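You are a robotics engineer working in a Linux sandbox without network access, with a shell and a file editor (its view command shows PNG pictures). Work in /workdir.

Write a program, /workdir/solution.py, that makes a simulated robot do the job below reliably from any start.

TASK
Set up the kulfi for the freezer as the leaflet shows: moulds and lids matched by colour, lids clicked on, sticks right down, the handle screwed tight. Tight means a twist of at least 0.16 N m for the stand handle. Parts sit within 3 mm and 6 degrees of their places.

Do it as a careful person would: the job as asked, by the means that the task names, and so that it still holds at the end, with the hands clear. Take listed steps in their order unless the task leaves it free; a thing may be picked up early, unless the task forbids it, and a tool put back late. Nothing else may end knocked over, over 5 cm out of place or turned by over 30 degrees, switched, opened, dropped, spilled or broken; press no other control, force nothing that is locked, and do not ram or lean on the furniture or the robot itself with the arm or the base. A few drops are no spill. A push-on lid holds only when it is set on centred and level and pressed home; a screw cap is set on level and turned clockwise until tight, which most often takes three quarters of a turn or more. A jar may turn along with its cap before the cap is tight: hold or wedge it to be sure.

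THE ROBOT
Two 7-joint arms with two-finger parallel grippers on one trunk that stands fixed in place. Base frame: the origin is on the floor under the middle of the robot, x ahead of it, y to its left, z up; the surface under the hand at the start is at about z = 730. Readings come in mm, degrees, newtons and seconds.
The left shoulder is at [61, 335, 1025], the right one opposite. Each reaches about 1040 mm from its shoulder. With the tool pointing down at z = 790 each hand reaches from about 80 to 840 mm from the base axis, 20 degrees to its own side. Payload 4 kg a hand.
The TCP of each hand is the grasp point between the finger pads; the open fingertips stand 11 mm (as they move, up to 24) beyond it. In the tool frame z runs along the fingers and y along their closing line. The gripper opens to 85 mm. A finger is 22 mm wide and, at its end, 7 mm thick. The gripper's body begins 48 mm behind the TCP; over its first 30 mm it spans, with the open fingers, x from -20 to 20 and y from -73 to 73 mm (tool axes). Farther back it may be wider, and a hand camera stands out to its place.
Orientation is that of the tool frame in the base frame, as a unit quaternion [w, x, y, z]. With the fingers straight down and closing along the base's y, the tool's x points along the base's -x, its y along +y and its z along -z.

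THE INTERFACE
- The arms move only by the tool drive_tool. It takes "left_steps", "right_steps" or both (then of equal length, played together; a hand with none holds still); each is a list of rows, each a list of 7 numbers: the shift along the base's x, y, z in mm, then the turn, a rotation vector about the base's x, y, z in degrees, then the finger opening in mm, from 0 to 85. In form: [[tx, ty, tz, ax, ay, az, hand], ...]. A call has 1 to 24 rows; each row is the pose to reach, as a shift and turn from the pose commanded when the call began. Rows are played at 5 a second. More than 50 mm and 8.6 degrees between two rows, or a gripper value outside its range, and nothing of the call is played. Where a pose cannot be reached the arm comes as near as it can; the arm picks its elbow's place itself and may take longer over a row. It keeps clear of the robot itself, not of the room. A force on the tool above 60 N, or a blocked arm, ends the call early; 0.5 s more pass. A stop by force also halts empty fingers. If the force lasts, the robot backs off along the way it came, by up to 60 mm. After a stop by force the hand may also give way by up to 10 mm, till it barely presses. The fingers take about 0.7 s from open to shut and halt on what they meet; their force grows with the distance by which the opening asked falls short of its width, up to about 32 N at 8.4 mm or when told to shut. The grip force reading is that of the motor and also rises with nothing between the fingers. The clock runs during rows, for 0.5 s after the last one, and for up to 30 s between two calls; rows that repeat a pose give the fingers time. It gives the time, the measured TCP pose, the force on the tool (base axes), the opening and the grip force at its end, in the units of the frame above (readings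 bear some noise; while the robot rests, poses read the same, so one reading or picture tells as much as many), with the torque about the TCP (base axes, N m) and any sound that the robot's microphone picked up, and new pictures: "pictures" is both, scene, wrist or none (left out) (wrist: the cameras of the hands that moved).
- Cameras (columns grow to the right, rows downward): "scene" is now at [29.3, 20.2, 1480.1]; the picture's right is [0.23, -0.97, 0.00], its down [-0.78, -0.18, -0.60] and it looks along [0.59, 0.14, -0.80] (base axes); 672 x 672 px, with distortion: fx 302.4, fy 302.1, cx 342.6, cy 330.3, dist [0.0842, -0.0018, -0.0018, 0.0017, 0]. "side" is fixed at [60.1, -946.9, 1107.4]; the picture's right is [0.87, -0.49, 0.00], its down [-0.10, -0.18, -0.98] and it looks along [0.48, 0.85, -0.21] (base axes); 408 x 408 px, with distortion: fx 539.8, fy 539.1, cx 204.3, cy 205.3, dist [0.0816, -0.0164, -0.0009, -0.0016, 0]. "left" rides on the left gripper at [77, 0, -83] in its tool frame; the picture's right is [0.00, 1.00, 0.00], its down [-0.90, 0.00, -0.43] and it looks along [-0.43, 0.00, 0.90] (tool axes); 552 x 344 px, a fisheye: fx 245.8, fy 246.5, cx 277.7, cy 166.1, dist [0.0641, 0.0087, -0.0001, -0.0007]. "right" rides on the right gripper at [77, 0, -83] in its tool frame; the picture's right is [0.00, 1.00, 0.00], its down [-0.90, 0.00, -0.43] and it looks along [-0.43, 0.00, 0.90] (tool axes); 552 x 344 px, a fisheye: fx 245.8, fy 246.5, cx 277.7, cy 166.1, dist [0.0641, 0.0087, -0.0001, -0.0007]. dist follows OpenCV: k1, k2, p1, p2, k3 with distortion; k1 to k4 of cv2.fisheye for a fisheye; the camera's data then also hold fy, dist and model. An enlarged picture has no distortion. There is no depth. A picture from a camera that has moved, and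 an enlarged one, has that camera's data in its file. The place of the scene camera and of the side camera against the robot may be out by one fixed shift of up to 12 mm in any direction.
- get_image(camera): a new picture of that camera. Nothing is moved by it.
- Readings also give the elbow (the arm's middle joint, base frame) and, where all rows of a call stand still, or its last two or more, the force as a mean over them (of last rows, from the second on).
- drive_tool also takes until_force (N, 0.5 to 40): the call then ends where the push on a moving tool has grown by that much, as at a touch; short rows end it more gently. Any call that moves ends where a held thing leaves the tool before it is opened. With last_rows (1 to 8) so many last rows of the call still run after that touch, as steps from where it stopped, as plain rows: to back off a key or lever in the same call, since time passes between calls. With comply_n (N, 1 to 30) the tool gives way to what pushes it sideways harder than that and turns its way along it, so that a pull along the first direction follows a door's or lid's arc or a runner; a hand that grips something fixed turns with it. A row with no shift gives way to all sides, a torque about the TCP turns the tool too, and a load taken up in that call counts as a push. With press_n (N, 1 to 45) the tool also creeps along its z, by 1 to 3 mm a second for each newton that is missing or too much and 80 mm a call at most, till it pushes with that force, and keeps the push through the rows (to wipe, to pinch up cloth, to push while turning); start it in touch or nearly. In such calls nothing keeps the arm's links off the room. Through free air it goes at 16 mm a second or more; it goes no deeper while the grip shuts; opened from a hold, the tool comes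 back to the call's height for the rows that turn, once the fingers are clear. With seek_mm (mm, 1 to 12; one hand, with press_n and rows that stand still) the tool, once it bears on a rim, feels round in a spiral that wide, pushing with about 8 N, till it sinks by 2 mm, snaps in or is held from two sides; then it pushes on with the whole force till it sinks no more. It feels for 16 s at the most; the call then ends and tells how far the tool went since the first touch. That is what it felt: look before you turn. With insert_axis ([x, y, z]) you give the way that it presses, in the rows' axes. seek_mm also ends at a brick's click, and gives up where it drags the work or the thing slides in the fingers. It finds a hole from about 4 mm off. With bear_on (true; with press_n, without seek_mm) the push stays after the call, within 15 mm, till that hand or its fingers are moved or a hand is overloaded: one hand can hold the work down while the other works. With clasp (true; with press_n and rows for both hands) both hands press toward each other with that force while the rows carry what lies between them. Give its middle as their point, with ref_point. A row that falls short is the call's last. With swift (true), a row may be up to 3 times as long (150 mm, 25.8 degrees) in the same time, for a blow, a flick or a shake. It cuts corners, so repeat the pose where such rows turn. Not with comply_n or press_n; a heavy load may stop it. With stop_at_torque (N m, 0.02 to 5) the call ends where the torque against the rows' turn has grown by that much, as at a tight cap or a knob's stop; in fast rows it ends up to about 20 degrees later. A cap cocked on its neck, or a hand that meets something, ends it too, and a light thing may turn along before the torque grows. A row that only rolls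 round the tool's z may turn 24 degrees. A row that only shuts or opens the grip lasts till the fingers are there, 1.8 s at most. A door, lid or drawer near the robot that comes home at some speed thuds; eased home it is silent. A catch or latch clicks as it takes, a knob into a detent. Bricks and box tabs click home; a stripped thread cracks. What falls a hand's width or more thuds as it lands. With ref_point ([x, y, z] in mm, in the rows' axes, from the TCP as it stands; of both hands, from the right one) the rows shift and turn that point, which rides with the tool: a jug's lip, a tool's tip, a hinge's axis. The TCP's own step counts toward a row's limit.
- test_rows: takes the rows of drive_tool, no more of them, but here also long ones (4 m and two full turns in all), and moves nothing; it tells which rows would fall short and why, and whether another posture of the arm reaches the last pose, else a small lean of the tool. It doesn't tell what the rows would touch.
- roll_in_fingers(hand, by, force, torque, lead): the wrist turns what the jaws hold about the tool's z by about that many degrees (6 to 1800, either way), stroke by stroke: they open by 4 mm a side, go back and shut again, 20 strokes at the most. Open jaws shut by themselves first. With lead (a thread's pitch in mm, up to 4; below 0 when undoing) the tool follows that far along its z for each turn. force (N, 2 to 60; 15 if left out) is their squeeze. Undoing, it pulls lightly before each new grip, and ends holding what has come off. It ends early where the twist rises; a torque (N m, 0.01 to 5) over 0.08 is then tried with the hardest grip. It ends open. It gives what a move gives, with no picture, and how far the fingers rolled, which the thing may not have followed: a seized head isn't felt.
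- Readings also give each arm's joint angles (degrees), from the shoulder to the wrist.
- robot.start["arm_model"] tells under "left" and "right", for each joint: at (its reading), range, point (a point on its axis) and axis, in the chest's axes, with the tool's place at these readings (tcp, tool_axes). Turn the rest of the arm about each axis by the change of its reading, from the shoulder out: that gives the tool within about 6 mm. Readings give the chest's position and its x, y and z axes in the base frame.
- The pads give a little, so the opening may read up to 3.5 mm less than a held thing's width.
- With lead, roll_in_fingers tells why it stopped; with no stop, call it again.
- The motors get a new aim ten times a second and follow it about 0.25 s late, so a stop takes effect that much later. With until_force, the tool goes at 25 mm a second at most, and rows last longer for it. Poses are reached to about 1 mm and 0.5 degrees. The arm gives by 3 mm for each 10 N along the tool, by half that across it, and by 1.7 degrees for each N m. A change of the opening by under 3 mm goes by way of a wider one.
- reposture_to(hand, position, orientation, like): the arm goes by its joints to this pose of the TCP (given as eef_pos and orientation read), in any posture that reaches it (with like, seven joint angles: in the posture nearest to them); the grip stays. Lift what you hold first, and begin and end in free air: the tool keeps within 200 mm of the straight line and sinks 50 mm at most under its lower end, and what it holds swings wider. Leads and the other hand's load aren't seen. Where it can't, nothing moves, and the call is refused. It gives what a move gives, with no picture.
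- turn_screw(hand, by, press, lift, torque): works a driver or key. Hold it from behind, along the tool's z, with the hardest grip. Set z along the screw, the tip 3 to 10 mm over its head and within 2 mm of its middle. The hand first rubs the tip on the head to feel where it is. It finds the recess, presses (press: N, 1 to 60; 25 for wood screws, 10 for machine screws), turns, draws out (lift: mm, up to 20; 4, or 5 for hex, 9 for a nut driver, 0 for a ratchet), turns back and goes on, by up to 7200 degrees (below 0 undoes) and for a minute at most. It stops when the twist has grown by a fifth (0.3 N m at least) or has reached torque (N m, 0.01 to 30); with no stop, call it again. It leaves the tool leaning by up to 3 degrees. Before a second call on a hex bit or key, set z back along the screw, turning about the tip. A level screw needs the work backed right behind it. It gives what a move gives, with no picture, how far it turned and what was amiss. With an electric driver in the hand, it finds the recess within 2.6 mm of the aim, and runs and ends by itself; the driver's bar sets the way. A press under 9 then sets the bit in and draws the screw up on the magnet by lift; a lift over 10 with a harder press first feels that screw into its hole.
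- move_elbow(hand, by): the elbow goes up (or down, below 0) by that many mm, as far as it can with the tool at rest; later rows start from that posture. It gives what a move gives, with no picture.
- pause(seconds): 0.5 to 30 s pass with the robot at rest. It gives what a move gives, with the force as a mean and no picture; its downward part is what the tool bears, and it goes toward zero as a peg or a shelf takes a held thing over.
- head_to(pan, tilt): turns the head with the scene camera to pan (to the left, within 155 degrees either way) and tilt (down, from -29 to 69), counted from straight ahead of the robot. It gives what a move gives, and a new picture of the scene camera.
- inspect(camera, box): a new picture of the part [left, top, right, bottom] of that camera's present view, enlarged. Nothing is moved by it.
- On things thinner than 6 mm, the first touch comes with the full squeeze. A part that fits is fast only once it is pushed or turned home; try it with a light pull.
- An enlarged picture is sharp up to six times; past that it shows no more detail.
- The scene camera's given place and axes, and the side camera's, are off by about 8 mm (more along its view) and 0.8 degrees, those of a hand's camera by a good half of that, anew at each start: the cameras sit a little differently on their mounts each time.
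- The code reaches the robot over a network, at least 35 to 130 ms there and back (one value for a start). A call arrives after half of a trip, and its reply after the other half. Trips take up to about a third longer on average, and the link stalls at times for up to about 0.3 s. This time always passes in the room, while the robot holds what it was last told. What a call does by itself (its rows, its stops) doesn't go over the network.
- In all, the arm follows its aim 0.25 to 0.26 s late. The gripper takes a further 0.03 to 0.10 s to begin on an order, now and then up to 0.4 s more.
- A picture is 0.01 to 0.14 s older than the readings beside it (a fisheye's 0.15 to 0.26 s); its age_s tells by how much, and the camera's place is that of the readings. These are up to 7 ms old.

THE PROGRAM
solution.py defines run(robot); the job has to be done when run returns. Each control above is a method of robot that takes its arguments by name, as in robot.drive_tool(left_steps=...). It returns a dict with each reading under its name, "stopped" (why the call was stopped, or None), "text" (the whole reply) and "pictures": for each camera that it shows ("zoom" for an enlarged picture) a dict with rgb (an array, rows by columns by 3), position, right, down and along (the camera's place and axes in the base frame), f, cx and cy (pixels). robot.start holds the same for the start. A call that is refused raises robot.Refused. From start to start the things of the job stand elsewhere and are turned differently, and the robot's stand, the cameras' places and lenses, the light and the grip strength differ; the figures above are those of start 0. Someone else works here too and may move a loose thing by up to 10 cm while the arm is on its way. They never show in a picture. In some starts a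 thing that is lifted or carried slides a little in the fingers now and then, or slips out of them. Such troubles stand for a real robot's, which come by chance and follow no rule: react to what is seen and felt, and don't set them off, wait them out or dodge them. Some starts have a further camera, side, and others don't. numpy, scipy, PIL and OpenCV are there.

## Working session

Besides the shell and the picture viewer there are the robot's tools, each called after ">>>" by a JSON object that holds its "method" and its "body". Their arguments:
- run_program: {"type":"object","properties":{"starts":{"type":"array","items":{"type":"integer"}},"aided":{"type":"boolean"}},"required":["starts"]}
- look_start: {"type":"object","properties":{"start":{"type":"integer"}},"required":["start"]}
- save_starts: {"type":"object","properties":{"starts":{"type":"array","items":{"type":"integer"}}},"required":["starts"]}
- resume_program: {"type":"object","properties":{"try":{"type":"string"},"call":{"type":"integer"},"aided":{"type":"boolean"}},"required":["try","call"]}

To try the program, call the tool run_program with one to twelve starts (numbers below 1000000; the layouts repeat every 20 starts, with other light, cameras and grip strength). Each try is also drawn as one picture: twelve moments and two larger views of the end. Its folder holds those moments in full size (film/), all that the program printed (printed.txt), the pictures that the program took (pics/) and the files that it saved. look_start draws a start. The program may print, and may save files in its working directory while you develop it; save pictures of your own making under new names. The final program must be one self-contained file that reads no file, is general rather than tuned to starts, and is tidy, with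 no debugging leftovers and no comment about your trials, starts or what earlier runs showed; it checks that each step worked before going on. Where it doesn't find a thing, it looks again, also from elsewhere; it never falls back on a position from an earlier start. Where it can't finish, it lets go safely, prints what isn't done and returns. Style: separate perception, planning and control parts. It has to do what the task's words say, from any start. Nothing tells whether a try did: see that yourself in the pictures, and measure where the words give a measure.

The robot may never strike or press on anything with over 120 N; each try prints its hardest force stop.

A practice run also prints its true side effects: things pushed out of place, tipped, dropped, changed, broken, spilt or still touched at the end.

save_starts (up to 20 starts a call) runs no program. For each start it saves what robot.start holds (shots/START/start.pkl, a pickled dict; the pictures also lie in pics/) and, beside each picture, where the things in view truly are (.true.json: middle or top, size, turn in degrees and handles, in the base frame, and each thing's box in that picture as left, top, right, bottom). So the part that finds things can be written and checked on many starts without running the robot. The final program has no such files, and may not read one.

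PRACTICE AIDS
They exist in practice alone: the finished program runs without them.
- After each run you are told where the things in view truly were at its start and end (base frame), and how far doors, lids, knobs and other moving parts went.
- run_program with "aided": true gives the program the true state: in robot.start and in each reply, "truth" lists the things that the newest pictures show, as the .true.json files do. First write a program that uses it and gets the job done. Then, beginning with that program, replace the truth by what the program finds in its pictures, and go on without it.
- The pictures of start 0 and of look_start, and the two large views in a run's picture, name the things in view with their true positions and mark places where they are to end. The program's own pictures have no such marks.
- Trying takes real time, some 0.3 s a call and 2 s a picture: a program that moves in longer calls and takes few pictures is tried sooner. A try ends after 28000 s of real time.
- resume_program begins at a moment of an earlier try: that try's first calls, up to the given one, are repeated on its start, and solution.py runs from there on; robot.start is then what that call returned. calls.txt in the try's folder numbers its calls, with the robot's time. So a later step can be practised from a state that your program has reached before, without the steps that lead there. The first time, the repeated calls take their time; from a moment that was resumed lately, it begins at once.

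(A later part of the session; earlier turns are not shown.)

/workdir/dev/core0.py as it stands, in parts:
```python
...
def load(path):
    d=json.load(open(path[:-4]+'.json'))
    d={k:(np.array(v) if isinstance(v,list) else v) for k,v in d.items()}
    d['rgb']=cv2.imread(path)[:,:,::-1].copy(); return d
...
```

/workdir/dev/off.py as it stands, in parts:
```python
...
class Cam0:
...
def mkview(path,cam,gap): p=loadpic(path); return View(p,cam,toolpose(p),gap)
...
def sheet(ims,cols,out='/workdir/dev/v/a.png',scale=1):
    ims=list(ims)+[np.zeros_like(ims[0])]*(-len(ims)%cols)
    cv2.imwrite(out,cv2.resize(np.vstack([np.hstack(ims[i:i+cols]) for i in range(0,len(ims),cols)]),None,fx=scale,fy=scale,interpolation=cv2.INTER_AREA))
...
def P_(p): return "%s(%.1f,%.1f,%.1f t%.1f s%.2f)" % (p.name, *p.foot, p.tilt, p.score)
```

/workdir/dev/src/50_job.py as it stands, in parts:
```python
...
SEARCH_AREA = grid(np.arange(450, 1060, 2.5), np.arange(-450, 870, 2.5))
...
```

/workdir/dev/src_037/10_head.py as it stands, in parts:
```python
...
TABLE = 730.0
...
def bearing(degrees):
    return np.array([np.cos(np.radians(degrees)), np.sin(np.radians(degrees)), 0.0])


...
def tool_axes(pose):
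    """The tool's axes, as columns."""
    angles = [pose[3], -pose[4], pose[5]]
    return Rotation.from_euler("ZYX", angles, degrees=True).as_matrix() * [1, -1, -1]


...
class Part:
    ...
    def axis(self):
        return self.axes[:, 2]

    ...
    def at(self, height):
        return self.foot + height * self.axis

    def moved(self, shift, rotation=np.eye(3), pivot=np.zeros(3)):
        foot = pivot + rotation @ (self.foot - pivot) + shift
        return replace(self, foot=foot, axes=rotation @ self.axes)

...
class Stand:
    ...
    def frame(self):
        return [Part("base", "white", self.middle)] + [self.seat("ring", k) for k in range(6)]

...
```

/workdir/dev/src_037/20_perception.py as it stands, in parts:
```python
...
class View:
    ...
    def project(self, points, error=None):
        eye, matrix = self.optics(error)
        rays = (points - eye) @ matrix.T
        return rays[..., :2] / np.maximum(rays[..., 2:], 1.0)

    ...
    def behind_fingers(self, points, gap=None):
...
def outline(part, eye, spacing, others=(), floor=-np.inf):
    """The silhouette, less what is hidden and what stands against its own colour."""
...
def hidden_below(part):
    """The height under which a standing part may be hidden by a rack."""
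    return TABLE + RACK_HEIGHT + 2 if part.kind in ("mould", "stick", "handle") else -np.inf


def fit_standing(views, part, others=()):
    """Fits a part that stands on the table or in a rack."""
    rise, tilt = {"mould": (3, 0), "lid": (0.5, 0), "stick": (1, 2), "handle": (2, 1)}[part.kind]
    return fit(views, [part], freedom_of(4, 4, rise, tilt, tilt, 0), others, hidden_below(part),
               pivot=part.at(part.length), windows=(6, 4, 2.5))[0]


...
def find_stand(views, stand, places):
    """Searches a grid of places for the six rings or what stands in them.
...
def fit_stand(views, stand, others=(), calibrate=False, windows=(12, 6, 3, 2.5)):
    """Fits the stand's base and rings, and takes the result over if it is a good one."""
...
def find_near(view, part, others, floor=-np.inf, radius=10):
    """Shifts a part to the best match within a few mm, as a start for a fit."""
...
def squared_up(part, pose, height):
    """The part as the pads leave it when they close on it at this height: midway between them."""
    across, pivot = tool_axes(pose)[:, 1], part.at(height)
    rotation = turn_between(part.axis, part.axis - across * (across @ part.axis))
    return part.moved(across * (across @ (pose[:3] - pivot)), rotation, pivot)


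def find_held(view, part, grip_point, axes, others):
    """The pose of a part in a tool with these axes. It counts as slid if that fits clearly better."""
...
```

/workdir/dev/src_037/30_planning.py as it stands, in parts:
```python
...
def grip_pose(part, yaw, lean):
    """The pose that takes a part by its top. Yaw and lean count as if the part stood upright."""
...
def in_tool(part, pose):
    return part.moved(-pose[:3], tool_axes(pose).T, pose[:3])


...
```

>>> {"method": "run_program", "body": {"starts": [63,64,65,66,67,68,69,70,71,72], "aided": false}}

```text
start 63: the program ran to its end; ended at 891 s after 379 calls; force stops 0; side effects: none; picture: runs/040_start63/film.png
truly, at the start (base frame, mm): kulfi stand middle [690.0, 40.0, 764.0], turned -90.0 degrees; green kulfi mould middle [637.0, 256.0, 779.0], turned -91.0 degrees; kulfi stick middle [546.0, -121.0, 798.0], turned -86.0 degrees; orange kulfi mould middle [546.0, 180.0, 779.0], turned -91.0 degrees; kulfi stick middle [549.0, -157.0, 798.0], turned -86.0 degrees; pink kulfi mould middle [598.0, 430.0, 774.0], turned 115.0 degrees; kulfi stick middle [552.0, -193.0, 798.0], turned -86.0 degrees; green kulfi mould middle [547.0, 258.0, 779.0], turned -91.0 degrees; kulfi stick middle [554.0, -228.0, 798.0], turned -86.0 degrees; orange kulfi mould middle [718.0, 248.0, 774.0], turned -87.0 degrees; kulfi stick middle [557.0, -264.0, 798.0], turned -86.0 degrees; pink kulfi mould middle [718.0, 332.0, 774.0], turned 134.0 degrees; kulfi stick middle [560.0, -300.0, 798.0], turned -86.0 degrees; green mould lid middle [704.0, -295.0, 739.0], turned -42.0 degrees; orange mould lid middle [681.0, -207.0, 739.0], turned 175.0 degrees; pink mould lid middle [752.0, -114.0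, 739.0], turned 176.0 degrees
truly, at the end (base frame, mm): kulfi stand middle [691.0, 39.0, 764.0], turned -91.0 degrees; green kulfi mould middle [690.0, -24.0, 779.0], turned -114.0 degrees; kulfi stick middle [692.0, 103.0, 822.0], turned -53.0 degrees; orange kulfi mould middle [638.0, 72.0, 779.0], turned -103.0 degrees; kulfi stick middle [746.0, 70.0, 822.0], turned -52.0 degrees; pink kulfi mould middle [636.0, 9.0, 779.0], turned 55.0 degrees; kulfi stick middle [746.0, 7.0, 822.0], turned -45.0 degrees; green kulfi mould middle [693.0, 103.0, 779.0], turned -93.0 degrees; kulfi stick middle [690.0, -24.0, 822.0], turned -57.0 degrees; orange kulfi mould middle [745.0, 7.0, 779.0], turned -84.0 degrees; kulfi stick middle [637.0, 72.0, 822.0], turned -148.0 degrees; pink kulfi mould middle [746.0, 70.0, 779.0], turned 114.0 degrees; kulfi stick middle [636.0, 8.0, 822.0], turned -119.0 degrees; green mould lid middle [690.0, -24.0, 823.0], turned -20.0 degrees; orange mould lid middle [638.0, 72.0, 823.0], turned -161.0 degrees; pink mould lid middle [746.0, 70.0, 823.0], turned -170.0 degrees
Mishap: the stick slipped out of the right hand
Done. The handle is tightened to 0.37 N m.

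start 64: the program ran to its end; ended at 791 s after 358 calls; force stops 0; side effects: none; picture: runs/040_start64/film.png
truly, at the start (base frame, mm): kulfi stand middle [732.0, 189.0, 764.0], turned -90.0 degrees; green kulfi mould middle [773.0, 462.0, 774.0], turned -20.0 degrees; kulfi stick middle [610.0, 18.0, 798.0], turned -98.0 degrees; orange kulfi mould middle [604.0, 345.0, 779.0], turned -82.0 degrees; kulfi stick middle [605.0, -18.0, 798.0], turned -98.0 degrees; pink kulfi mould middle [583.0, 500.0, 779.0], turned -82.0 degrees; kulfi stick middle [600.0, -53.0, 798.0], turned -98.0 degrees; green kulfi mould middle [594.0, 423.0, 779.0], turned -82.0 degrees; kulfi stick middle [595.0, -89.0, 798.0], turned -98.0 degrees; orange kulfi mould middle [693.0, 357.0, 779.0], turned -82.0 degrees; kulfi stick middle [590.0, -124.0, 798.0], turned -98.0 degrees; pink kulfi mould middle [631.0, 640.0, 774.0], turned -133.0 degrees; kulfi stick middle [585.0, -160.0, 798.0], turned -98.0 degrees; green mould lid middle [764.0, -147.0, 739.0], turned 160.0 degrees; orange mould lid middle [688.0, -34.0, 739.0], turned -171.0 degrees; pink mould lid middle [781.0, 28.0, 739.0], turned 176.0 degrees
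truly, at the end (base frame, mm): kulfi stand middle [735.0, 189.0, 764.0], turned -91.0 degrees; green kulfi mould middle [735.0, 252.0, 779.0], turned -38.0 degrees; kulfi stick middle [734.0, 253.0, 822.0], turned -77.0 degrees; orange kulfi mould middle [679.0, 220.0, 779.0], turned -31.0 degrees; kulfi stick middle [679.0, 219.0, 822.0], turned -26.0 degrees; pink kulfi mould middle [789.0, 220.0, 779.0], turned -149.0 degrees; kulfi stick middle [679.0, 158.0, 822.0], turned -50.0 degrees; green kulfi mould middle [734.0, 126.0, 779.0], turned -59.0 degrees; kulfi stick middle [789.0, 157.0, 822.0], turned -45.0 degrees; orange kulfi mould middle [789.0, 157.0, 779.0], turned -98.0 degrees; kulfi stick middle [789.0, 219.0, 822.0], turned -38.0 degrees; pink kulfi mould middle [680.0, 159.0, 779.0], turned -178.0 degrees; kulfi stick middle [734.0, 125.0, 822.0], turned -72.0 degrees; green mould lid middle [735.0, 252.0, 823.0], turned -173.0 degrees; orange mould lid middle [789.0, 157.0, 823.0], turned -145.0 degrees; pink mould lid middle [789.0, 220.0, 823.0], turned -161.0 degrees
Done. The handle is tightened to 0.34 N m.

start 65: the program ran to its end; ended at 844 s after 366 calls; force stops 0; side effects: none; picture: runs/040_start65/film.png
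truly, at the start (base frame, mm): kulfi stand middle [697.0, 82.0, 764.0], turned -94.0 degrees; green kulfi mould middle [739.0, 378.0, 774.0], turned -12.0 degrees; kulfi stick middle [543.0, -39.0, 798.0], turned -89.0 degrees; orange kulfi mould middle [555.0, 221.0, 779.0], turned -85.0 degrees; kulfi stick middle [544.0, -75.0, 798.0], turned -89.0 degrees; pink kulfi mould middle [599.0, 461.0, 774.0], turned 126.0 degrees; kulfi stick middle [544.0, -111.0, 798.0], turned -89.0 degrees; green kulfi mould middle [549.0, 298.0, 779.0], turned -85.0 degrees; kulfi stick middle [545.0, -147.0, 798.0], turned -89.0 degrees; orange kulfi mould middle [645.0, 228.0, 779.0], turned -85.0 degrees; kulfi stick middle [545.0, -183.0, 798.0], turned -89.0 degrees; pink kulfi mould middle [737.0, 498.0, 774.0], turned 51.0 degrees; kulfi stick middle [546.0, -219.0, 798.0], turned -89.0 degrees; green mould lid middle [668.0, -225.0, 739.0], turned -59.0 degrees; orange mould lid middle [650.0, -141.0, 739.0], turned -173.0 degrees; pink mould lid middle [763.0, -65.0, 739.0], turned 175.0 degrees
truly, at the end (base frame, mm): kulfi stand middle [699.0, 81.0, 764.0], turned -95.0 degrees; green kulfi mould middle [694.0, 19.0, 779.0], turned -42.0 degrees; kulfi stick middle [649.0, 118.0, 822.0], turned -52.0 degrees; orange kulfi mould middle [648.0, 118.0, 779.0], turned -97.0 degrees; kulfi stick middle [642.0, 55.0, 822.0], turned -75.0 degrees; pink kulfi mould middle [642.0, 55.0, 779.0], turned 56.0 degrees; kulfi stick middle [703.0, 144.0, 822.0], turned -34.0 degrees; green kulfi mould middle [704.0, 144.0, 779.0], turned -98.0 degrees; kulfi stick middle [751.0, 44.0, 822.0], turned -48.0 degrees; orange kulfi mould middle [751.0, 45.0, 779.0], turned -83.0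 degrees; kulfi stick middle [756.0, 107.0, 822.0], turned -51.0 degrees; pink kulfi mould middle [755.0, 108.0, 779.0], turned 19.0 degrees; kulfi stick middle [694.0, 18.0, 822.0], turned -70.0 degrees; green mould lid middle [694.0, 19.0, 823.0], turned -46.0 degrees; orange mould lid middle [648.0, 118.0, 823.0], turned -157.0 degrees; pink mould lid middle [755.0, 108.0, 823.0], turned -174.0 degrees
Mishap: the green lid is no longer where it was seen
Done. The handle is tightened to 0.44 N m.

start 66: the program ran to its end; ended at 865 s after 381 calls; force stops 0; side effects: none; picture: runs/040_start66/film.png
truly, at the start (base frame, mm): kulfi stand middle [695.0, 134.0, 764.0], turned -86.0 degrees; green kulfi mould middle [717.0, 402.0, 774.0], turned 24.0 degrees; kulfi stick middle [559.0, 3.0, 798.0], turned -90.0 degrees; orange kulfi mould middle [558.0, 283.0, 779.0], turned -90.0 degrees; kulfi stick middle [559.0, -33.0, 798.0], turned -90.0 degrees; pink kulfi mould middle [548.0, 495.0, 774.0], turned -61.0 degrees; kulfi stick middle [559.0, -69.0, 798.0], turned -90.0 degrees; green kulfi mould middle [558.0, 361.0, 779.0], turned -90.0 degrees; kulfi stick middle [559.0, -105.0, 798.0], turned -90.0 degrees; orange kulfi mould middle [754.0, 292.0, 774.0], turned 39.0 degrees; kulfi stick middle [559.0, -141.0, 798.0], turned -90.0 degrees; pink kulfi mould middle [766.0, 559.0, 774.0], turned 59.0 degrees; kulfi stick middle [559.0, -177.0, 798.0], turned -90.0 degrees; green mould lid middle [690.0, -194.0, 739.0], turned -81.0 degrees; orange mould lid middle [639.0, -105.0, 739.0], turned -170.0 degrees; pink mould lid middle [747.0, -20.0, 739.0], turned 167.0 degrees
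truly, at the end (base frame, mm): kulfi stand middle [693.0, 130.0, 764.0], turned -89.0 degrees; green kulfi mould middle [692.0, 194.0, 779.0], turned 34.0 degrees; kulfi stick middle [692.0, 194.0, 822.0], turned -39.0 degrees; orange kulfi mould middle [638.0, 162.0, 779.0], turned -100.0 degrees; kulfi stick middle [747.0, 162.0, 822.0], turned -67.0 degrees; pink kulfi mould middle [747.0, 162.0, 779.0], turned -123.0 degrees; kulfi stick middle [638.0, 162.0, 822.0], turned -28.0 degrees; green kulfi mould middle [693.0, 67.0, 779.0], turned -106.0 degrees; kulfi stick middle [640.0, 98.0, 822.0], turned -51.0 degrees; orange kulfi mould middle [749.0, 99.0, 779.0], turned 23.0 degrees; kulfi stick middle [693.0, 67.0, 822.0], turned -49.0 degrees; pink kulfi mould middle [639.0, 98.0, 779.0], turned -11.0 degrees; kulfi stick middle [749.0, 99.0, 822.0], turned -63.0 degrees; green mould lid middle [692.0, 194.0, 823.0], turned -44.0 degrees; orange mould lid middle [638.0, 162.0, 823.0], turned 118.0 degrees; pink mould lid middle [747.0, 162.0, 823.0], turned 110.0 degrees
Mishap: the green mould stands askew
Done. The handle is tightened to 0.45 N m.

start 67: the program ran to its end; ended at 753 s after 332 calls; force stops 0; side effects: none; picture: runs/040_start67/film.png
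truly, at the start (base frame, mm): kulfi stand middle [690.0, 89.0, 764.0], turned -91.0 degrees; green kulfi mould middle [719.0, 351.0, 774.0], turned -136.0 degrees; kulfi stick middle [550.0, -75.0, 798.0], turned -94.0 degrees; orange kulfi mould middle [554.0, 222.0, 779.0], turned -88.0 degrees; kulfi stick middle [547.0, -111.0, 798.0], turned -94.0 degrees; pink kulfi mould middle [566.0, 479.0, 774.0], turned 175.0 degrees; kulfi stick middle [545.0, -147.0, 798.0], turned -94.0 degrees; green kulfi mould middle [551.0, 300.0, 779.0], turned -88.0 degrees; kulfi stick middle [542.0, -183.0, 798.0], turned -94.0 degrees; orange kulfi mould middle [725.0, 239.0, 774.0], turned 17.0 degrees; kulfi stick middle [539.0, -219.0, 798.0], turned -94.0 degrees; pink kulfi mould middle [651.0, 485.0, 774.0], turned 33.0 degrees; kulfi stick middle [537.0, -255.0, 798.0], turned -94.0 degrees; green mould lid middle [656.0, -239.0, 739.0], turned -164.0 degrees; orange mould lid middle [623.0, -167.0, 739.0], turned -7.0 degrees; pink mould lid middle [746.0, -63.0, 739.0], turned 169.0 degrees
truly, at the end (base frame, mm): kulfi stand middle [692.0, 89.0, 764.0], turned -91.0 degrees; green kulfi mould middle [694.0, 153.0, 779.0], turned -145.0 degrees; kulfi stick middle [637.0, 121.0, 822.0], turned -56.0 degrees; orange kulfi mould middle [638.0, 121.0, 779.0], turned -98.0 degrees; kulfi stick middle [694.0, 153.0, 822.0], turned -48.0 degrees; pink kulfi mould middle [746.0, 120.0, 779.0], turned 141.0 degrees; kulfi stick middle [689.0, 25.0, 822.0], turned -56.0 degrees; green kulfi mould middle [690.0, 26.0, 779.0], turned -112.0 degrees; kulfi stick middle [745.0, 119.0, 822.0], turned -45.0 degrees; orange kulfi mould middle [746.0, 57.0, 779.0], turned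 62.0 degrees; kulfi stick middle [746.0, 56.0, 822.0], turned -47.0 degrees; pink kulfi mould middle [635.0, 58.0, 779.0], turned -37.0 degrees; kulfi stick middle [635.0, 58.0, 822.0], turned -70.0 degrees; green mould lid middle [690.0, 26.0, 823.0], turned -135.0 degrees; orange mould lid middle [746.0, 57.0, 823.0], turned -63.0 degrees; pink mould lid middle [635.0, 58.0, 823.0], turned -119.0 degrees
Done. The handle is tightened to 0.57 N m.

start 68: the program ran to its end; ended at 931 s after 391 calls; force stops 0; side effects: none; picture: runs/040_start68/film.png
truly, at the start (base frame, mm): kulfi stand middle [723.0, 255.0, 764.0], turned 93.0 degrees; green kulfi mould middle [755.0, 464.0, 774.0], turned 172.0 degrees; kulfi stick middle [538.0, 77.0, 798.0], turned -84.0 degrees; orange kulfi mould middle [560.0, 390.0, 779.0], turned -90.0 degrees; kulfi stick middle [542.0, 41.0, 798.0], turned -84.0 degrees; pink kulfi mould middle [583.0, 627.0, 774.0], turned 158.0 degrees; kulfi stick middle [546.0, 5.0, 798.0], turned -84.0 degrees; green kulfi mould middle [560.0, 468.0, 779.0], turned -90.0 degrees; kulfi stick middle [550.0, -30.0, 798.0], turned -84.0 degrees; orange kulfi mould middle [650.0, 390.0, 779.0], turned -90.0 degrees; kulfi stick middle [554.0, -66.0, 798.0], turned -84.0 degrees; pink kulfi mould middle [669.0, 583.0, 774.0], turned -22.0 degrees; kulfi stick middle [558.0, -102.0, 798.0], turned -84.0 degrees; green mould lid middle [675.0, -98.0, 739.0], turned -133.0 degrees; orange mould lid middle [647.0, 10.0, 739.0], turned -170.0 degrees; pink mould lid middle [743.0, 77.0, 739.0], turned 113.0 degrees
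truly, at the end (base frame, mm): kulfi stand middle [724.0, 255.0, 764.0], turned 93.0 degrees; green kulfi mould middle [726.0, 193.0, 779.0], turned 151.0 degrees; kulfi stick middle [777.0, 289.0, 822.0], turned -59.0 degrees; orange kulfi mould middle [668.0, 283.0, 779.0], turned -101.0 degrees; kulfi stick middle [668.0, 283.0, 822.0], turned -64.0 degrees; pink kulfi mould middle [670.0, 221.0, 779.0], turned 82.0 degrees; kulfi stick middle [670.0, 221.0, 822.0], turned -30.0 degrees; green kulfi mould middle [719.0, 317.0, 779.0], turned -107.0 degrees; kulfi stick middle [780.0, 226.0, 822.0], turned -56.0 degrees; orange kulfi mould middle [780.0, 226.0, 779.0], turned -44.0 degrees; kulfi stick middle [725.0, 192.0, 822.0], turned -147.0 degrees; pink kulfi mould middle [776.0, 289.0, 779.0], turned -48.0 degrees; kulfi stick middle [719.0, 317.0, 822.0], turned -22.0 degrees; green mould lid middle [726.0, 193.0, 823.0], turned -120.0 degrees; orange mould lid middle [668.0, 283.0, 823.0], turned -95.0 degrees; pink mould lid middle [670.0, 221.0, 823.0], turned 133.0 degrees
Mishap: the stick slipped out of the left hand
Mishap: the fingers did not close on the stick
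Done. The handle is tightened to 0.37 N m.

start 69: the program ran to its end; ended at 729 s after 323 calls; force stops 0; side effects: none; picture: runs/040_start69/film.png
truly, at the start (base frame, mm): kulfi stand middle [690.0, 240.0, 764.0], turned -90.0 degrees; green kulfi mould middle [650.0, 468.0, 779.0], turned -90.0 degrees; kulfi stick middle [585.0, 71.0, 798.0], turned -93.0 degrees; orange kulfi mould middle [554.0, 285.0, 774.0], turned 29.0 degrees; kulfi stick middle [583.0, 35.0, 798.0], turned -93.0 degrees; pink kulfi mould middle [625.0, 623.0, 774.0], turned -9.0 degrees; kulfi stick middle [581.0, -1.0, 798.0], turned -93.0 degrees; green kulfi mould middle [560.0, 468.0, 779.0], turned -90.0 degrees; kulfi stick middle [580.0, -37.0, 798.0], turned -93.0 degrees; orange kulfi mould middle [650.0, 390.0, 779.0], turned -90.0 degrees; kulfi stick middle [578.0, -73.0, 798.0], turned -93.0 degrees; pink kulfi mould middle [741.0, 427.0, 774.0], turned -114.0 degrees; kulfi stick middle [576.0, -109.0, 798.0], turned -93.0 degrees; green mould lid middle [654.0, -93.0, 739.0], turned -109.0 degrees; orange mould lid middle [670.0, 12.0, 739.0], turned -66.0 degrees; pink mould lid middle [757.0, 78.0, 739.0], turned 16.0 degrees
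truly, at the end (base frame, mm): kulfi stand middle [691.0, 240.0, 764.0], turned -90.0 degrees; green kulfi mould middle [690.0, 176.0, 779.0], turned -118.0 degrees; kulfi stick middle [689.0, 176.0, 822.0], turned -51.0 degrees; orange kulfi mould middle [745.0, 207.0, 779.0], turned 25.0 degrees; kulfi stick middle [636.0, 271.0, 822.0], turned -70.0 degrees; pink kulfi mould middle [746.0, 270.0, 779.0], turned -82.0 degrees; kulfi stick middle [635.0, 210.0, 822.0], turned -32.0 degrees; green kulfi mould middle [692.0, 302.0, 779.0], turned -108.0 degrees; kulfi stick middle [744.0, 207.0, 822.0], turned -68.0 degrees; orange kulfi mould middle [636.0, 271.0, 779.0], turned -102.0 degrees; kulfi stick middle [692.0, 301.0, 822.0], turned -39.0 degrees; pink kulfi mould middle [635.0, 209.0, 779.0], turned -176.0 degrees; kulfi stick middle [746.0, 270.0, 822.0], turned -57.0 degrees; green mould lid middle [690.0, 176.0, 823.0], turned 167.0 degrees; orange mould lid middle [745.0, 207.0, 823.0], turned -78.0 degrees; pink mould lid middle [746.0, 270.0, 823.0], turned 50.0 degrees
Done. The handle is tightened to 0.53 N m.

start 70: the program ran to its end; ended at 819 s after 363 calls; force stops 0; side effects: none; picture: runs/040_start70/film.png
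truly, at the start (base frame, mm): kulfi stand middle [720.0, 148.0, 764.0], turned -97.0 degrees; green kulfi mould middle [681.0, 415.0, 774.0], turned 65.0 degrees; kulfi stick middle [558.0, -33.0, 798.0], turned -81.0 degrees; orange kulfi mould middle [511.0, 298.0, 774.0], turned 91.0 degrees; kulfi stick middle [563.0, -68.0, 798.0], turned -81.0 degrees; pink kulfi mould middle [554.0, 531.0, 774.0], turned 74.0 degrees; kulfi stick middle [569.0, -104.0, 798.0], turned -81.0 degrees; green kulfi mould middle [513.0, 394.0, 774.0], turned 71.0 degrees; kulfi stick middle [574.0, -139.0, 798.0], turned -81.0 degrees; orange kulfi mould middle [729.0, 324.0, 774.0], turned -86.0 degrees; kulfi stick middle [580.0, -175.0, 798.0], turned -81.0 degrees; pink kulfi mould middle [759.0, 509.0, 774.0], turned 0.0 degrees; kulfi stick middle [585.0, -211.0, 798.0], turned -81.0 degrees; green mould lid middle [682.0, -234.0, 739.0], turned 48.0 degrees; orange mould lid middle [666.0, -116.0, 739.0], turned -158.0 degrees; pink mould lid middle [747.0, -10.0, 739.0], turned -130.0 degrees
truly, at the end (base frame, mm): kulfi stand middle [720.0, 148.0, 764.0], turned -98.0 degrees; green kulfi mould middle [729.0, 210.0, 779.0], turned 47.0 degrees; kulfi stick middle [661.0, 124.0, 822.0], turned -23.0 degrees; orange kulfi mould middle [770.0, 109.0, 779.0], turned 78.0 degrees; kulfi stick middle [670.0, 186.0, 822.0], turned -28.0 degrees; pink kulfi mould middle [661.0, 125.0, 779.0], turned -11.0 degrees; kulfi stick middle [729.0, 211.0, 822.0], turned -42.0 degrees; green kulfi mould middle [712.0, 86.0, 779.0], turned 42.0 degrees; kulfi stick middle [711.0, 85.0, 822.0], turned -50.0 degrees; orange kulfi mould middle [670.0, 186.0, 779.0], turned -99.0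 degrees; kulfi stick middle [777.0, 172.0, 822.0], turned -13.0 degrees; pink kulfi mould middle [778.0, 172.0, 779.0], turned -29.0 degrees; kulfi stick middle [770.0, 109.0, 822.0], turned -54.0 degrees; green mould lid middle [729.0, 210.0, 823.0], turned 112.0 degrees; orange mould lid middle [770.0, 109.0, 823.0], turned -169.0 degrees; pink mould lid middle [661.0, 125.0, 823.0], turned -109.0 degrees
Mishap: the green lid slipped out of the left hand
Done. The handle is tightened to 0.45 N m.

start 71: the program ran to its end; ended at 827 s after 372 calls; force stops 0; side effects: none; picture: runs/040_start71/film.png
truly, at the start (base frame, mm): kulfi stand middle [715.0, 136.0, 764.0], turned -99.0 degrees; green kulfi mould middle [761.0, 325.0, 774.0], turned -143.0 degrees; kulfi stick middle [551.0, -15.0, 798.0], turned -84.0 degrees; orange kulfi mould middle [529.0, 289.0, 779.0], turned -92.0 degrees; kulfi stick middle [554.0, -51.0, 798.0], turned -84.0 degrees; pink kulfi mould middle [534.0, 445.0, 779.0], turned -92.0 degrees; kulfi stick middle [558.0, -87.0, 798.0], turned -84.0 degrees; green kulfi mould middle [531.0, 367.0, 779.0], turned -92.0 degrees; kulfi stick middle [562.0, -122.0, 798.0], turned -84.0 degrees; orange kulfi mould middle [619.0, 286.0, 779.0], turned -92.0 degrees; kulfi stick middle [566.0, -158.0, 798.0], turned -84.0 degrees; pink kulfi mould middle [709.0, 419.0, 774.0], turned 122.0 degrees; kulfi stick middle [570.0, -194.0, 798.0], turned -84.0 degrees; green mould lid middle [680.0, -185.0, 739.0], turned -100.0 degrees; orange mould lid middle [659.0, -88.0, 739.0], turned 174.0 degrees; pink mould lid middle [774.0, -17.0, 739.0], turned 167.0 degrees
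truly, at the end (base frame, mm): kulfi stand middle [717.0, 135.0, 764.0], turned -100.0 degrees; green kulfi mould middle [727.0, 197.0, 779.0], turned -154.0 degrees; kulfi stick middle [726.0, 197.0, 822.0], turned -59.0 degrees; orange kulfi mould middle [766.0, 94.0, 779.0], turned -117.0 degrees; kulfi stick middle [668.0, 175.0, 822.0], turned -31.0 degrees; pink kulfi mould middle [776.0, 158.0, 779.0], turned -120.0 degrees; kulfi stick middle [657.0, 114.0, 822.0], turned -59.0 degrees; green kulfi mould middle [707.0, 73.0, 779.0], turned -150.0 degrees; kulfi stick middle [707.0, 73.0, 822.0], turned -53.0 degrees; orange kulfi mould middle [668.0, 176.0, 779.0], turned -43.0 degrees; kulfi stick middle [776.0, 157.0, 822.0], turned -43.0 degrees; pink kulfi mould middle [658.0, 114.0, 779.0], turned 93.0 degrees; kulfi stick middle [765.0, 94.0, 822.0], turned -57.0 degrees; green mould lid middle [727.0, 197.0, 823.0], turned -62.0 degrees; orange mould lid middle [766.0, 94.0, 823.0], turned 161.0 degrees; pink mould lid middle [658.0, 114.0, 823.0], turned -170.0 degrees
Mishap: the green lid is no longer where it was seen
Done. The handle is tightened to 0.65 N m.

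start 72: the program ran to its end; ended at 746 s after 332 calls; force stops 0; side effects: none; picture: runs/040_start72/film.png
truly, at the start (base frame, mm): kulfi stand middle [690.0, 140.0, 764.0], turned -90.0 degrees; green kulfi mould middle [720.0, 399.0, 774.0], turned 142.0 degrees; kulfi stick middle [556.0, -6.0, 798.0], turned -90.0 degrees; orange kulfi mould middle [560.0, 290.0, 779.0], turned -90.0 degrees; kulfi stick middle [556.0, -42.0, 798.0], turned -90.0 degrees; pink kulfi mould middle [555.0, 485.0, 774.0], turned 64.0 degrees; kulfi stick middle [556.0, -78.0, 798.0], turned -90.0 degrees; green kulfi mould middle [522.0, 373.0, 774.0], turned -26.0 degrees; kulfi stick middle [556.0, -114.0, 798.0], turned -90.0 degrees; orange kulfi mould middle [752.0, 274.0, 774.0], turned 67.0 degrees; kulfi stick middle [556.0, -150.0, 798.0], turned -90.0 degrees; pink kulfi mould middle [715.0, 468.0, 774.0], turned 3.0 degrees; kulfi stick middle [556.0, -186.0, 798.0], turned -90.0 degrees; green mould lid middle [703.0, -183.0, 739.0], turned 168.0 degrees; orange mould lid middle [643.0, -91.0, 739.0], turned -168.0 degrees; pink mould lid middle [726.0, -22.0, 739.0], turned 168.0 degrees
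truly, at the end (base frame, mm): kulfi stand middle [692.0, 140.0, 764.0], turned -90.0 degrees; green kulfi mould middle [691.0, 77.0, 779.0], turned 93.0 degrees; kulfi stick middle [691.0, 203.0, 822.0], turned -49.0 degrees; orange kulfi mould middle [637.0, 171.0, 779.0], turned -100.0 degrees; kulfi stick middle [637.0, 110.0, 822.0], turned -56.0 degrees; pink kulfi mould middle [637.0, 110.0, 779.0], turned 3.0 degrees; kulfi stick middle [637.0, 171.0, 822.0], turned -47.0 degrees; green kulfi mould middle [691.0, 203.0, 779.0], turned -44.0 degrees; kulfi stick middle [690.0, 77.0, 822.0], turned -63.0 degrees; orange kulfi mould middle [746.0, 107.0, 779.0], turned 54.0 degrees; kulfi stick middle [746.0, 171.0, 822.0], turned -40.0 degrees; pink kulfi mould middle [746.0, 171.0, 779.0], turned -53.0 degrees; kulfi stick middle [746.0, 106.0, 822.0], turned -63.0 degrees; green mould lid middle [691.0, 77.0, 823.0], turned -174.0 degrees; orange mould lid middle [637.0, 171.0, 823.0], turned 115.0 degrees; pink mould lid middle [746.0, 171.0, 823.0], turned -168.0 degrees
Done. The handle is tightened to 0.44 N m.
```

```bash
cd /workdir; cmp solution.py dev/final_040.py && cmp solution.py runs/040_start72/solution.py && echo "solution.py is the file that was run"
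python3 - <<'E'
import numpy as np
# stand (x,y,turn); moulds g,o,p,g,o,p; sticks; lids g,o,p -- as reported at the end of each try
R={
63:((691,39,-91),[(690,-24),(638,72),(636,9),(693,103),(745,7),(746,70)],[(692,103),(746,70),(746,7),(690,-24),(637,72),(636,8)],[(690,-24),(638,72),(746,70)]),
64:((735,189,-91),[(735,252),(679,220),(789,220),(734,126),(789,157),(680,159)],[(734,253),(679,219),(679,158),(789,157),(789,219),(734,125)],[(735,252),(789,157),(789,220)]),
65:((699,81,-95),[(694,19),(648,118),(642,55),(704,144),(751,45),(755,108)],[(649,118),(642,55),(703,144),(751,44),(756,107),(694,18)],[(694,19),(648,118),(755,108)]),
66:((693,130,-89),[(692,194),(638,162),(747,162),(693,67),(749,99),(639,98)],[(692,194),(747,162),(638,162),(640,98),(693,67),(749,99)],[(692,194),(638,162),(747,162)]),
67:((692,89,-91),[(694,153),(638,121),(746,120),(690,26),(746,57),(635,58)],[(637,121),(694,153),(689,25),(745,119),(746,56),(635,58)],[(690,26),(746,57),(635,58)]),
68:((724,255,93),[(726,193),(668,283),(670,221),(719,317),(780,226),(776,289)],[(777,289),(668,283),(670,221),(780,226),(725,192),(719,317)],[(726,193),(668,283),(670,221)]),
69:((691,240,-90),[(690,176),(745,207),(746,270),(692,302),(636,271),(635,209)],[(689,176),(636,271),(635,210),(744,207),(692,301),(746,270)],[(690,176),(745,207),(746,270)]),
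70:((720,148,-98),[(729,210),(770,109),(661,125),(712,86),(670,186),(778,172)],[(661,124),(670,186),(729,211),(711,85),(777,172),(770,109)],[(729,210),(770,109),(661,125)]),
71:((717,135,-100),[(727,197),(766,94),(776,158),(707,73),(668,176),(658,114)],[(726,197),(668,175),(657,114),(707,73),(776,157),(765,94)],[(727,197),(766,94),(658,114)]),
72:((692,140,-90),[(691,77),(637,171),(637,110),(691,203),(746,107),(746,171)],[(691,203),(637,110),(637,171),(690,77),(746,171),(746,106)],[(691,77),(637,171),(746,171)])}
for s,(st,m,k,l) in R.items():
    a=np.radians(st[2]+60*np.arange(6)); P=np.array(st[:2])+63*np.c_[np.cos(a),np.sin(a)]
    def near(L): d=np.linalg.norm(np.array(L)[:,None]-P,axis=2); return d.argmin(1),d.min(1).max()
    (im,em),(ik,ek),(il,el)=near(m),near(k),near(l)
    print(s,'worst mm: mould %.1f stick %.1f lid %.1f'%(em,ek,el),'| all slots filled',len(set(im))==len(set(ik))==6,'| colours match',all(im%3==np.arange(6)%3) and all(il%3==np.arange(3)))
E
for s in 63 64 65 66 67 68 69 70 71 72; do echo "$s last picture $(grep inspect runs/040_start$s/calls.txt | tail -1) ; end $(tail -1 runs/040_start$s/calls.txt)"; done
python3 - <<'E'
import glob,cv2,numpy as np
tiles=[]
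for s in range(63,73):
    p=sorted(glob.glob(f'/workdir/runs/040_start{s}/pics/*.png'))[-1]
    im=cv2.resize(cv2.imread(p),(320,320),interpolation=cv2.INTER_AREA)
    cv2.putText(im,str(s),(5,25),0,0.8,(0,255,255),2); tiles.append(im)
cv2.imwrite('/workdir/dev/v/last40.png',np.vstack([np.hstack(tiles[i:i+5]) for i in (0,5)]))
E
```

```text
solution.py is the file that was run
63 worst mm: mould 1.4 stick 1.1 lid 1.1 | all slots filled True | colours match True
64 worst mm: mould 2.5 stick 3.2 lid 1.2 | all slots filled True | colours match True
65 worst mm: mould 1.2 stick 1.8 lid 1.2 | all slots filled True | colours match True
66 worst mm: mould 1.5 stick 1.5 lid 1.5 | all slots filled True | colours match True
67 worst mm: mould 2.0 stick 2.2 lid 2.0 | all slots filled True | colours match True
68 worst mm: mould 1.9 stick 2.3 lid 1.6 | all slots filled True | colours match True
69 worst mm: mould 1.6 stick 2.2 lid 1.6 | all slots filled True | colours match True
70 worst mm: mould 0.9 stick 1.5 lid 0.8 | all slots filled True | colours match True
71 worst mm: mould 1.5 stick 1.9 lid 0.9 | all slots filled True | colours match True
72 worst mm: mould 1.6 stick 2.6 lid 1.0 | all slots filled True | colours match True
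63 last picture 318 747.7 s inspect ; end 379 890.6 s drive_tool
64 last picture 295 645.8 s inspect ; end 358 790.9 s drive_tool
65 last picture 303 699.2 s inspect ; end 366 844.0 s drive_tool
66 last picture 336 748.5 s inspect ; end 381 864.8 s drive_tool
67 last picture 286 634.2 s inspect ; end 332 752.5 s drive_tool
68 last picture 346 815.4 s inspect ; end 391 930.8 s drive_tool
69 last picture 276 612.7 s inspect ; end 323 728.5 s drive_tool
70 last picture 302 681.8 s inspect ; end 363 819.4 s drive_tool
71 last picture 310 687.8 s inspect ; end 372 827.1 s drive_tool
72 last picture 284 625.8 s inspect ; end 332 745.9 s drive_tool
```

View /workdir/dev/v/last40.png

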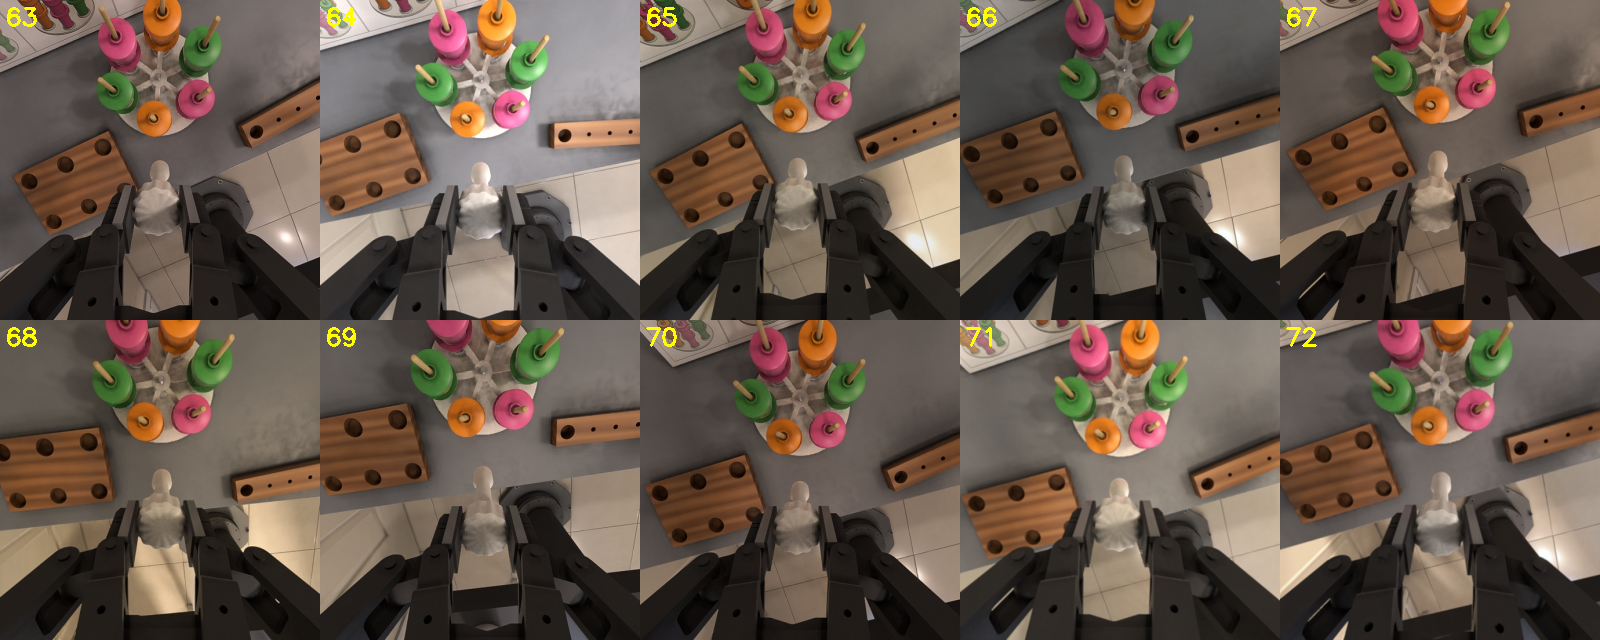

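View /workdir/runs/040_start66/film.png

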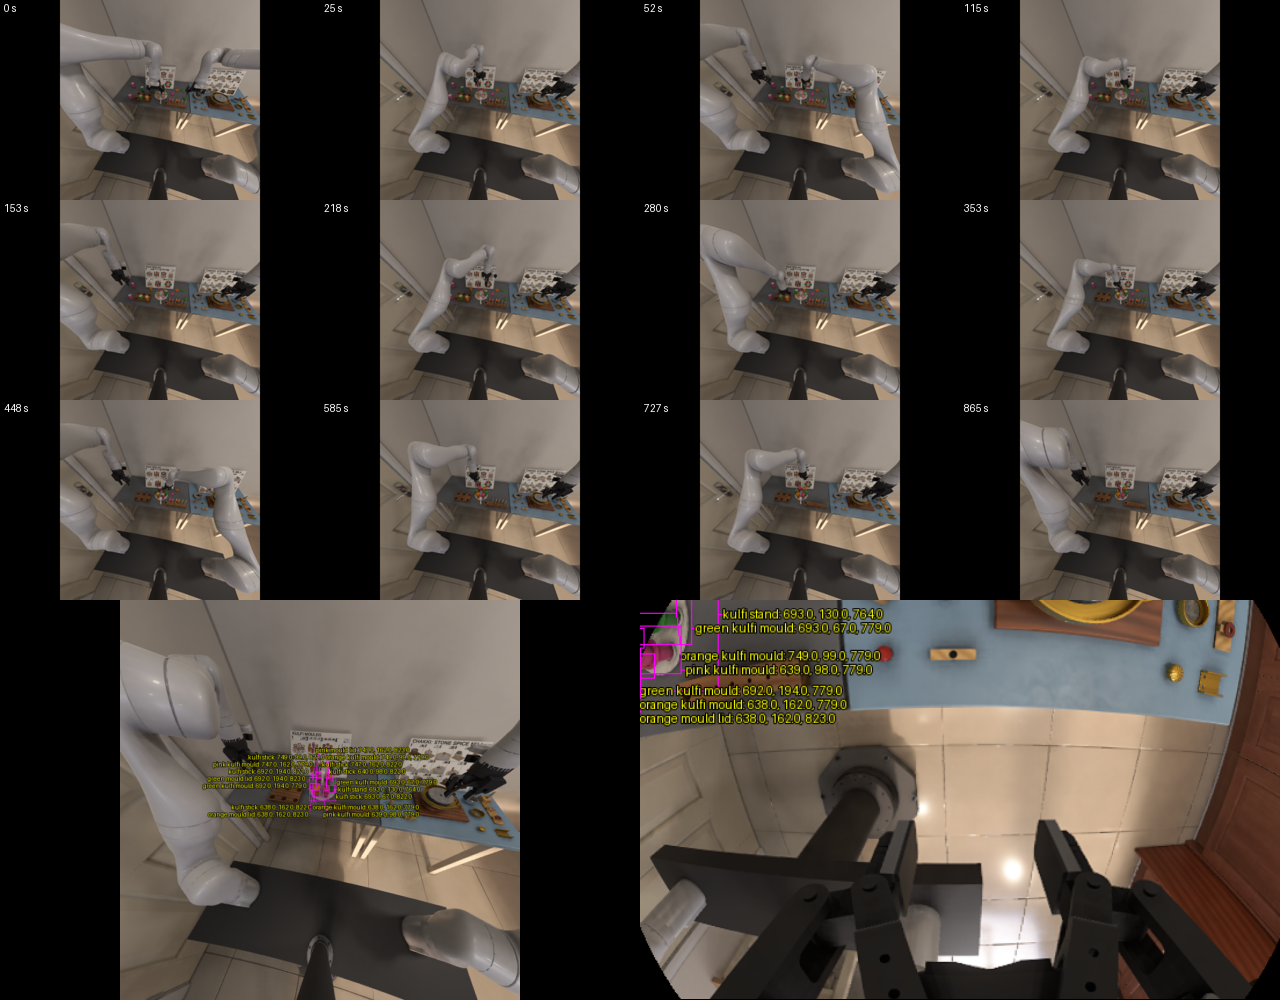

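```bash
cd /workdir; cat > /tmp/p.py <<'E'
from off import *
# start 64: range of the stick's offset that the rounding (1 mm, 1 degree) allows
rng=np.random.default_rng(0); n=200000; u=lambda *s: rng.uniform(-.5,.5,s)
a=np.radians(149+u(n)); slot=np.array([735,189])+u(n,2)+63*np.c_[np.cos(a),np.sin(a)]
d=np.linalg.norm(np.array([679,219])+u(n,2)-slot,axis=1); print('by rounding alone: %.1f to %.1f mm'%(d.min(),d.max()))
M=np.array([(734,126),(789,157),(789,220),(735,252),(679,220),(680,159)],float)
f=lambda x:(x[:2]+63*np.array([bearing(x[2]+60*k)[:2] for k in range(6)])-M).ravel()
x=least_squares(f,[735,189,-91]).x; print('stand from its six moulds',x,'stick off by %.1f'%np.linalg.norm(x[:2]+63*bearing(x[2]+240)[:2]-[679,219]))
ps=sorted(glob.glob('/workdir/runs/040_start66/pics/*_zoom.png')); print([p[-12:-9] for p in ps[:36]])
t=[]
for p in ps[12:22]:
    im=cv2.resize(cv2.imread(p),(300,300),interpolation=cv2.INTER_AREA); cv2.putText(im,p[-12:-9],(5,22),0,0.7,(0,255,255),2); t.append(im)
sheet(t,5)
E
dev/py /tmp/p.py
```

```text
by rounding alone: 1.3 to 4.9 mm
stand from its six moulds [734.33 189.   -90.34] stick off by 2.1
['007', '009', '012', '015', '017', '020', '024', '027', '029', '032', '034', '037', '041', '048', '050', '052', '058', '064', '074', '079', '081', '084', '087', '090', '092', '096', '098', '101', '103', '109', '116', '118', '124', '130', '133', '138']
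```

View /workdir/dev/v/a.png

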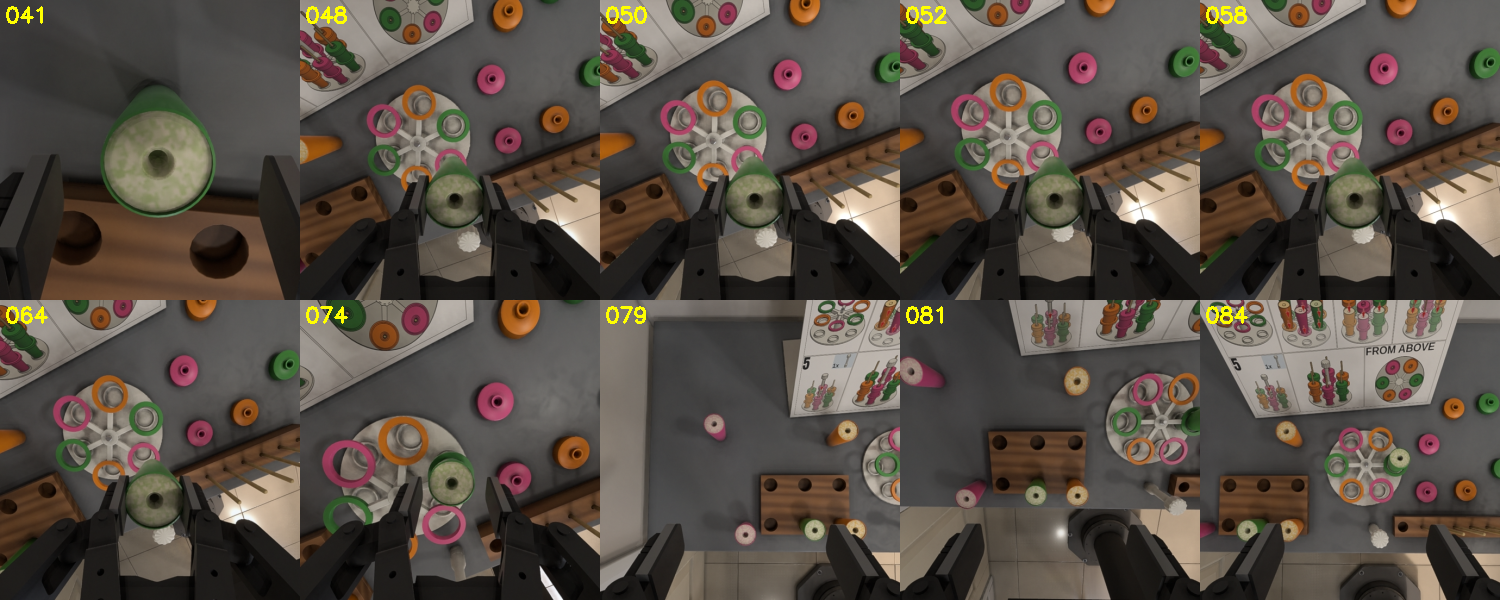

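```bash
cd /workdir; cat > /tmp/p66.py <<'E'
from off import *
D='/workdir/runs/040_start66/pics/%03d_zoom.png'
st=Stand(np.array([695,134,TABLE]),94.0); cam=Cam0()
vs=[mkview(D%n,cam,85) for n in (7,9,12,15,17,20)]
find_stand(vs[:3],st,SEARCH_AREA)
print(fit_stand(vs,st,calibrate=True,windows=(30,20,12,6,3,2.5)),st.middle,st.yaw,cam.error)
v=mkview(D%41,cam,58); m=Part('mould','green',np.array([717,402,TABLE+2.]))
seen=fit_standing([v],find_near(v,m,[],hidden_below(m),14),[]); print('pick',P_(seen),v.pose)
pose=grip_pose(seen,v.pose[3],v.pose[4]); load0=in_tool(squared_up(seen,pose,86),pose); load=load0
ims=[]
for n in (48,50,52,58,64):
    v=mkview(D%n,cam,39.5); ax=tool_axes(v.pose)
    before=load.moved(v.pose[:3],ax); nominal=load0.moved(v.pose[:3],ax)
    h=find_held(v,before,before.at(86),ax,st.frame())
    g=find_held(v,nominal,nominal.at(86),ax,st.frame())
    T=lambda p:(lambda q:'foot %s top %s tilt %.1f s%.2f'%(q.foot,q.at(88),np.degrees(np.arctan2(q.axis[0],-q.axis[2])),p.score))(in_tool(p,v.pose))
    print(n,'nominal',T(nominal)); print('   chain',T(h)); print('   fresh',T(g))
    if h.score>0.5: load=in_tool(h,v.pose)
    im=cv2.resize(v.picture['rgb'][:,:,::-1].copy(),None,fx=3,fy=3,interpolation=cv2.INTER_CUBIC); im=cv2.convertScaleAbs(im,alpha=1.6)
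    for p,c in ((nominal,(0,255,255)),(h,(0,0,255))):
        pts,_=outline(p,v.eye,3.0)
        for q in v.project(pts[~v.behind_fingers(pts)]): cv2.circle(im,tuple(int(x) for x in (q+.5)*3),2,c,-1)
    ims.append(im[800:1350,620:1100])
sheet(ims[:3],3)
E
dev/py /tmp/p66.py
```

```text
True [694.77 133.25 730.  ] 94.04949358145839 [-2.61 -2.31 -5.22  0.18 -0.15 -0.31]
pick green mould(717.6,401.8,730.9 t0.0 s0.76) [716.9  400.59 863.63   5.62  14.98   0.12]
48 nominal foot [-22.22   0.    87.08] top [0.52 0.   2.07] tilt 15.0 s0.76
   chain foot [-17.47  -3.04  87.7 ] top [ 2.25 -0.1   1.98] tilt 13.0 s0.88
   fresh foot [-17.47  -3.04  87.7 ] top [ 2.25 -0.1   1.98] tilt 13.0 s0.88
50 nominal foot [-22.22   0.    87.08] top [ 0.52 -0.    2.07] tilt 15.0 s0.76
   chain foot [-13.04  -7.09  87.06] top [2.96 0.48 0.86] tilt 10.5 s0.85
   fresh foot [-20.8   -0.61  86.93] top [ 2.78 -0.36  2.15] tilt 15.5 s0.92
52 nominal foot [-22.22   0.    87.08] top [0.52 0.   2.07] tilt 15.0 s0.76
   chain foot [-13.14  -6.81  86.75] top [3.13 0.69 0.59] tilt 10.7 s0.56
   fresh foot [-20.54  -0.59  86.46] top [ 3.19 -0.26  1.72] tilt 15.6 s0.87
58 nominal foot [-22.22   0.    87.08] top [ 0.52 -0.    2.07] tilt 15.0 s0.76
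   chain foot [-15.04  -6.99  86.87] top [2.73 0.65 1.02] tilt 11.7 s0.57
   fresh foot [-22.01  -0.86  86.26] top [ 3.   -0.22  1.89] tilt 16.5 s0.85
64 nominal foot [-22.22   0.    87.08] top [0.52 0.   2.07] tilt 15.0 s0.76
   chain foot [-17.63  -7.4   86.57] top [2.67 0.64 1.32] tilt 13.4 s0.59
   fresh foot [-23.88  -1.24  86.22] top [ 2.65 -0.3   2.32] tilt 17.5 s0.82
```

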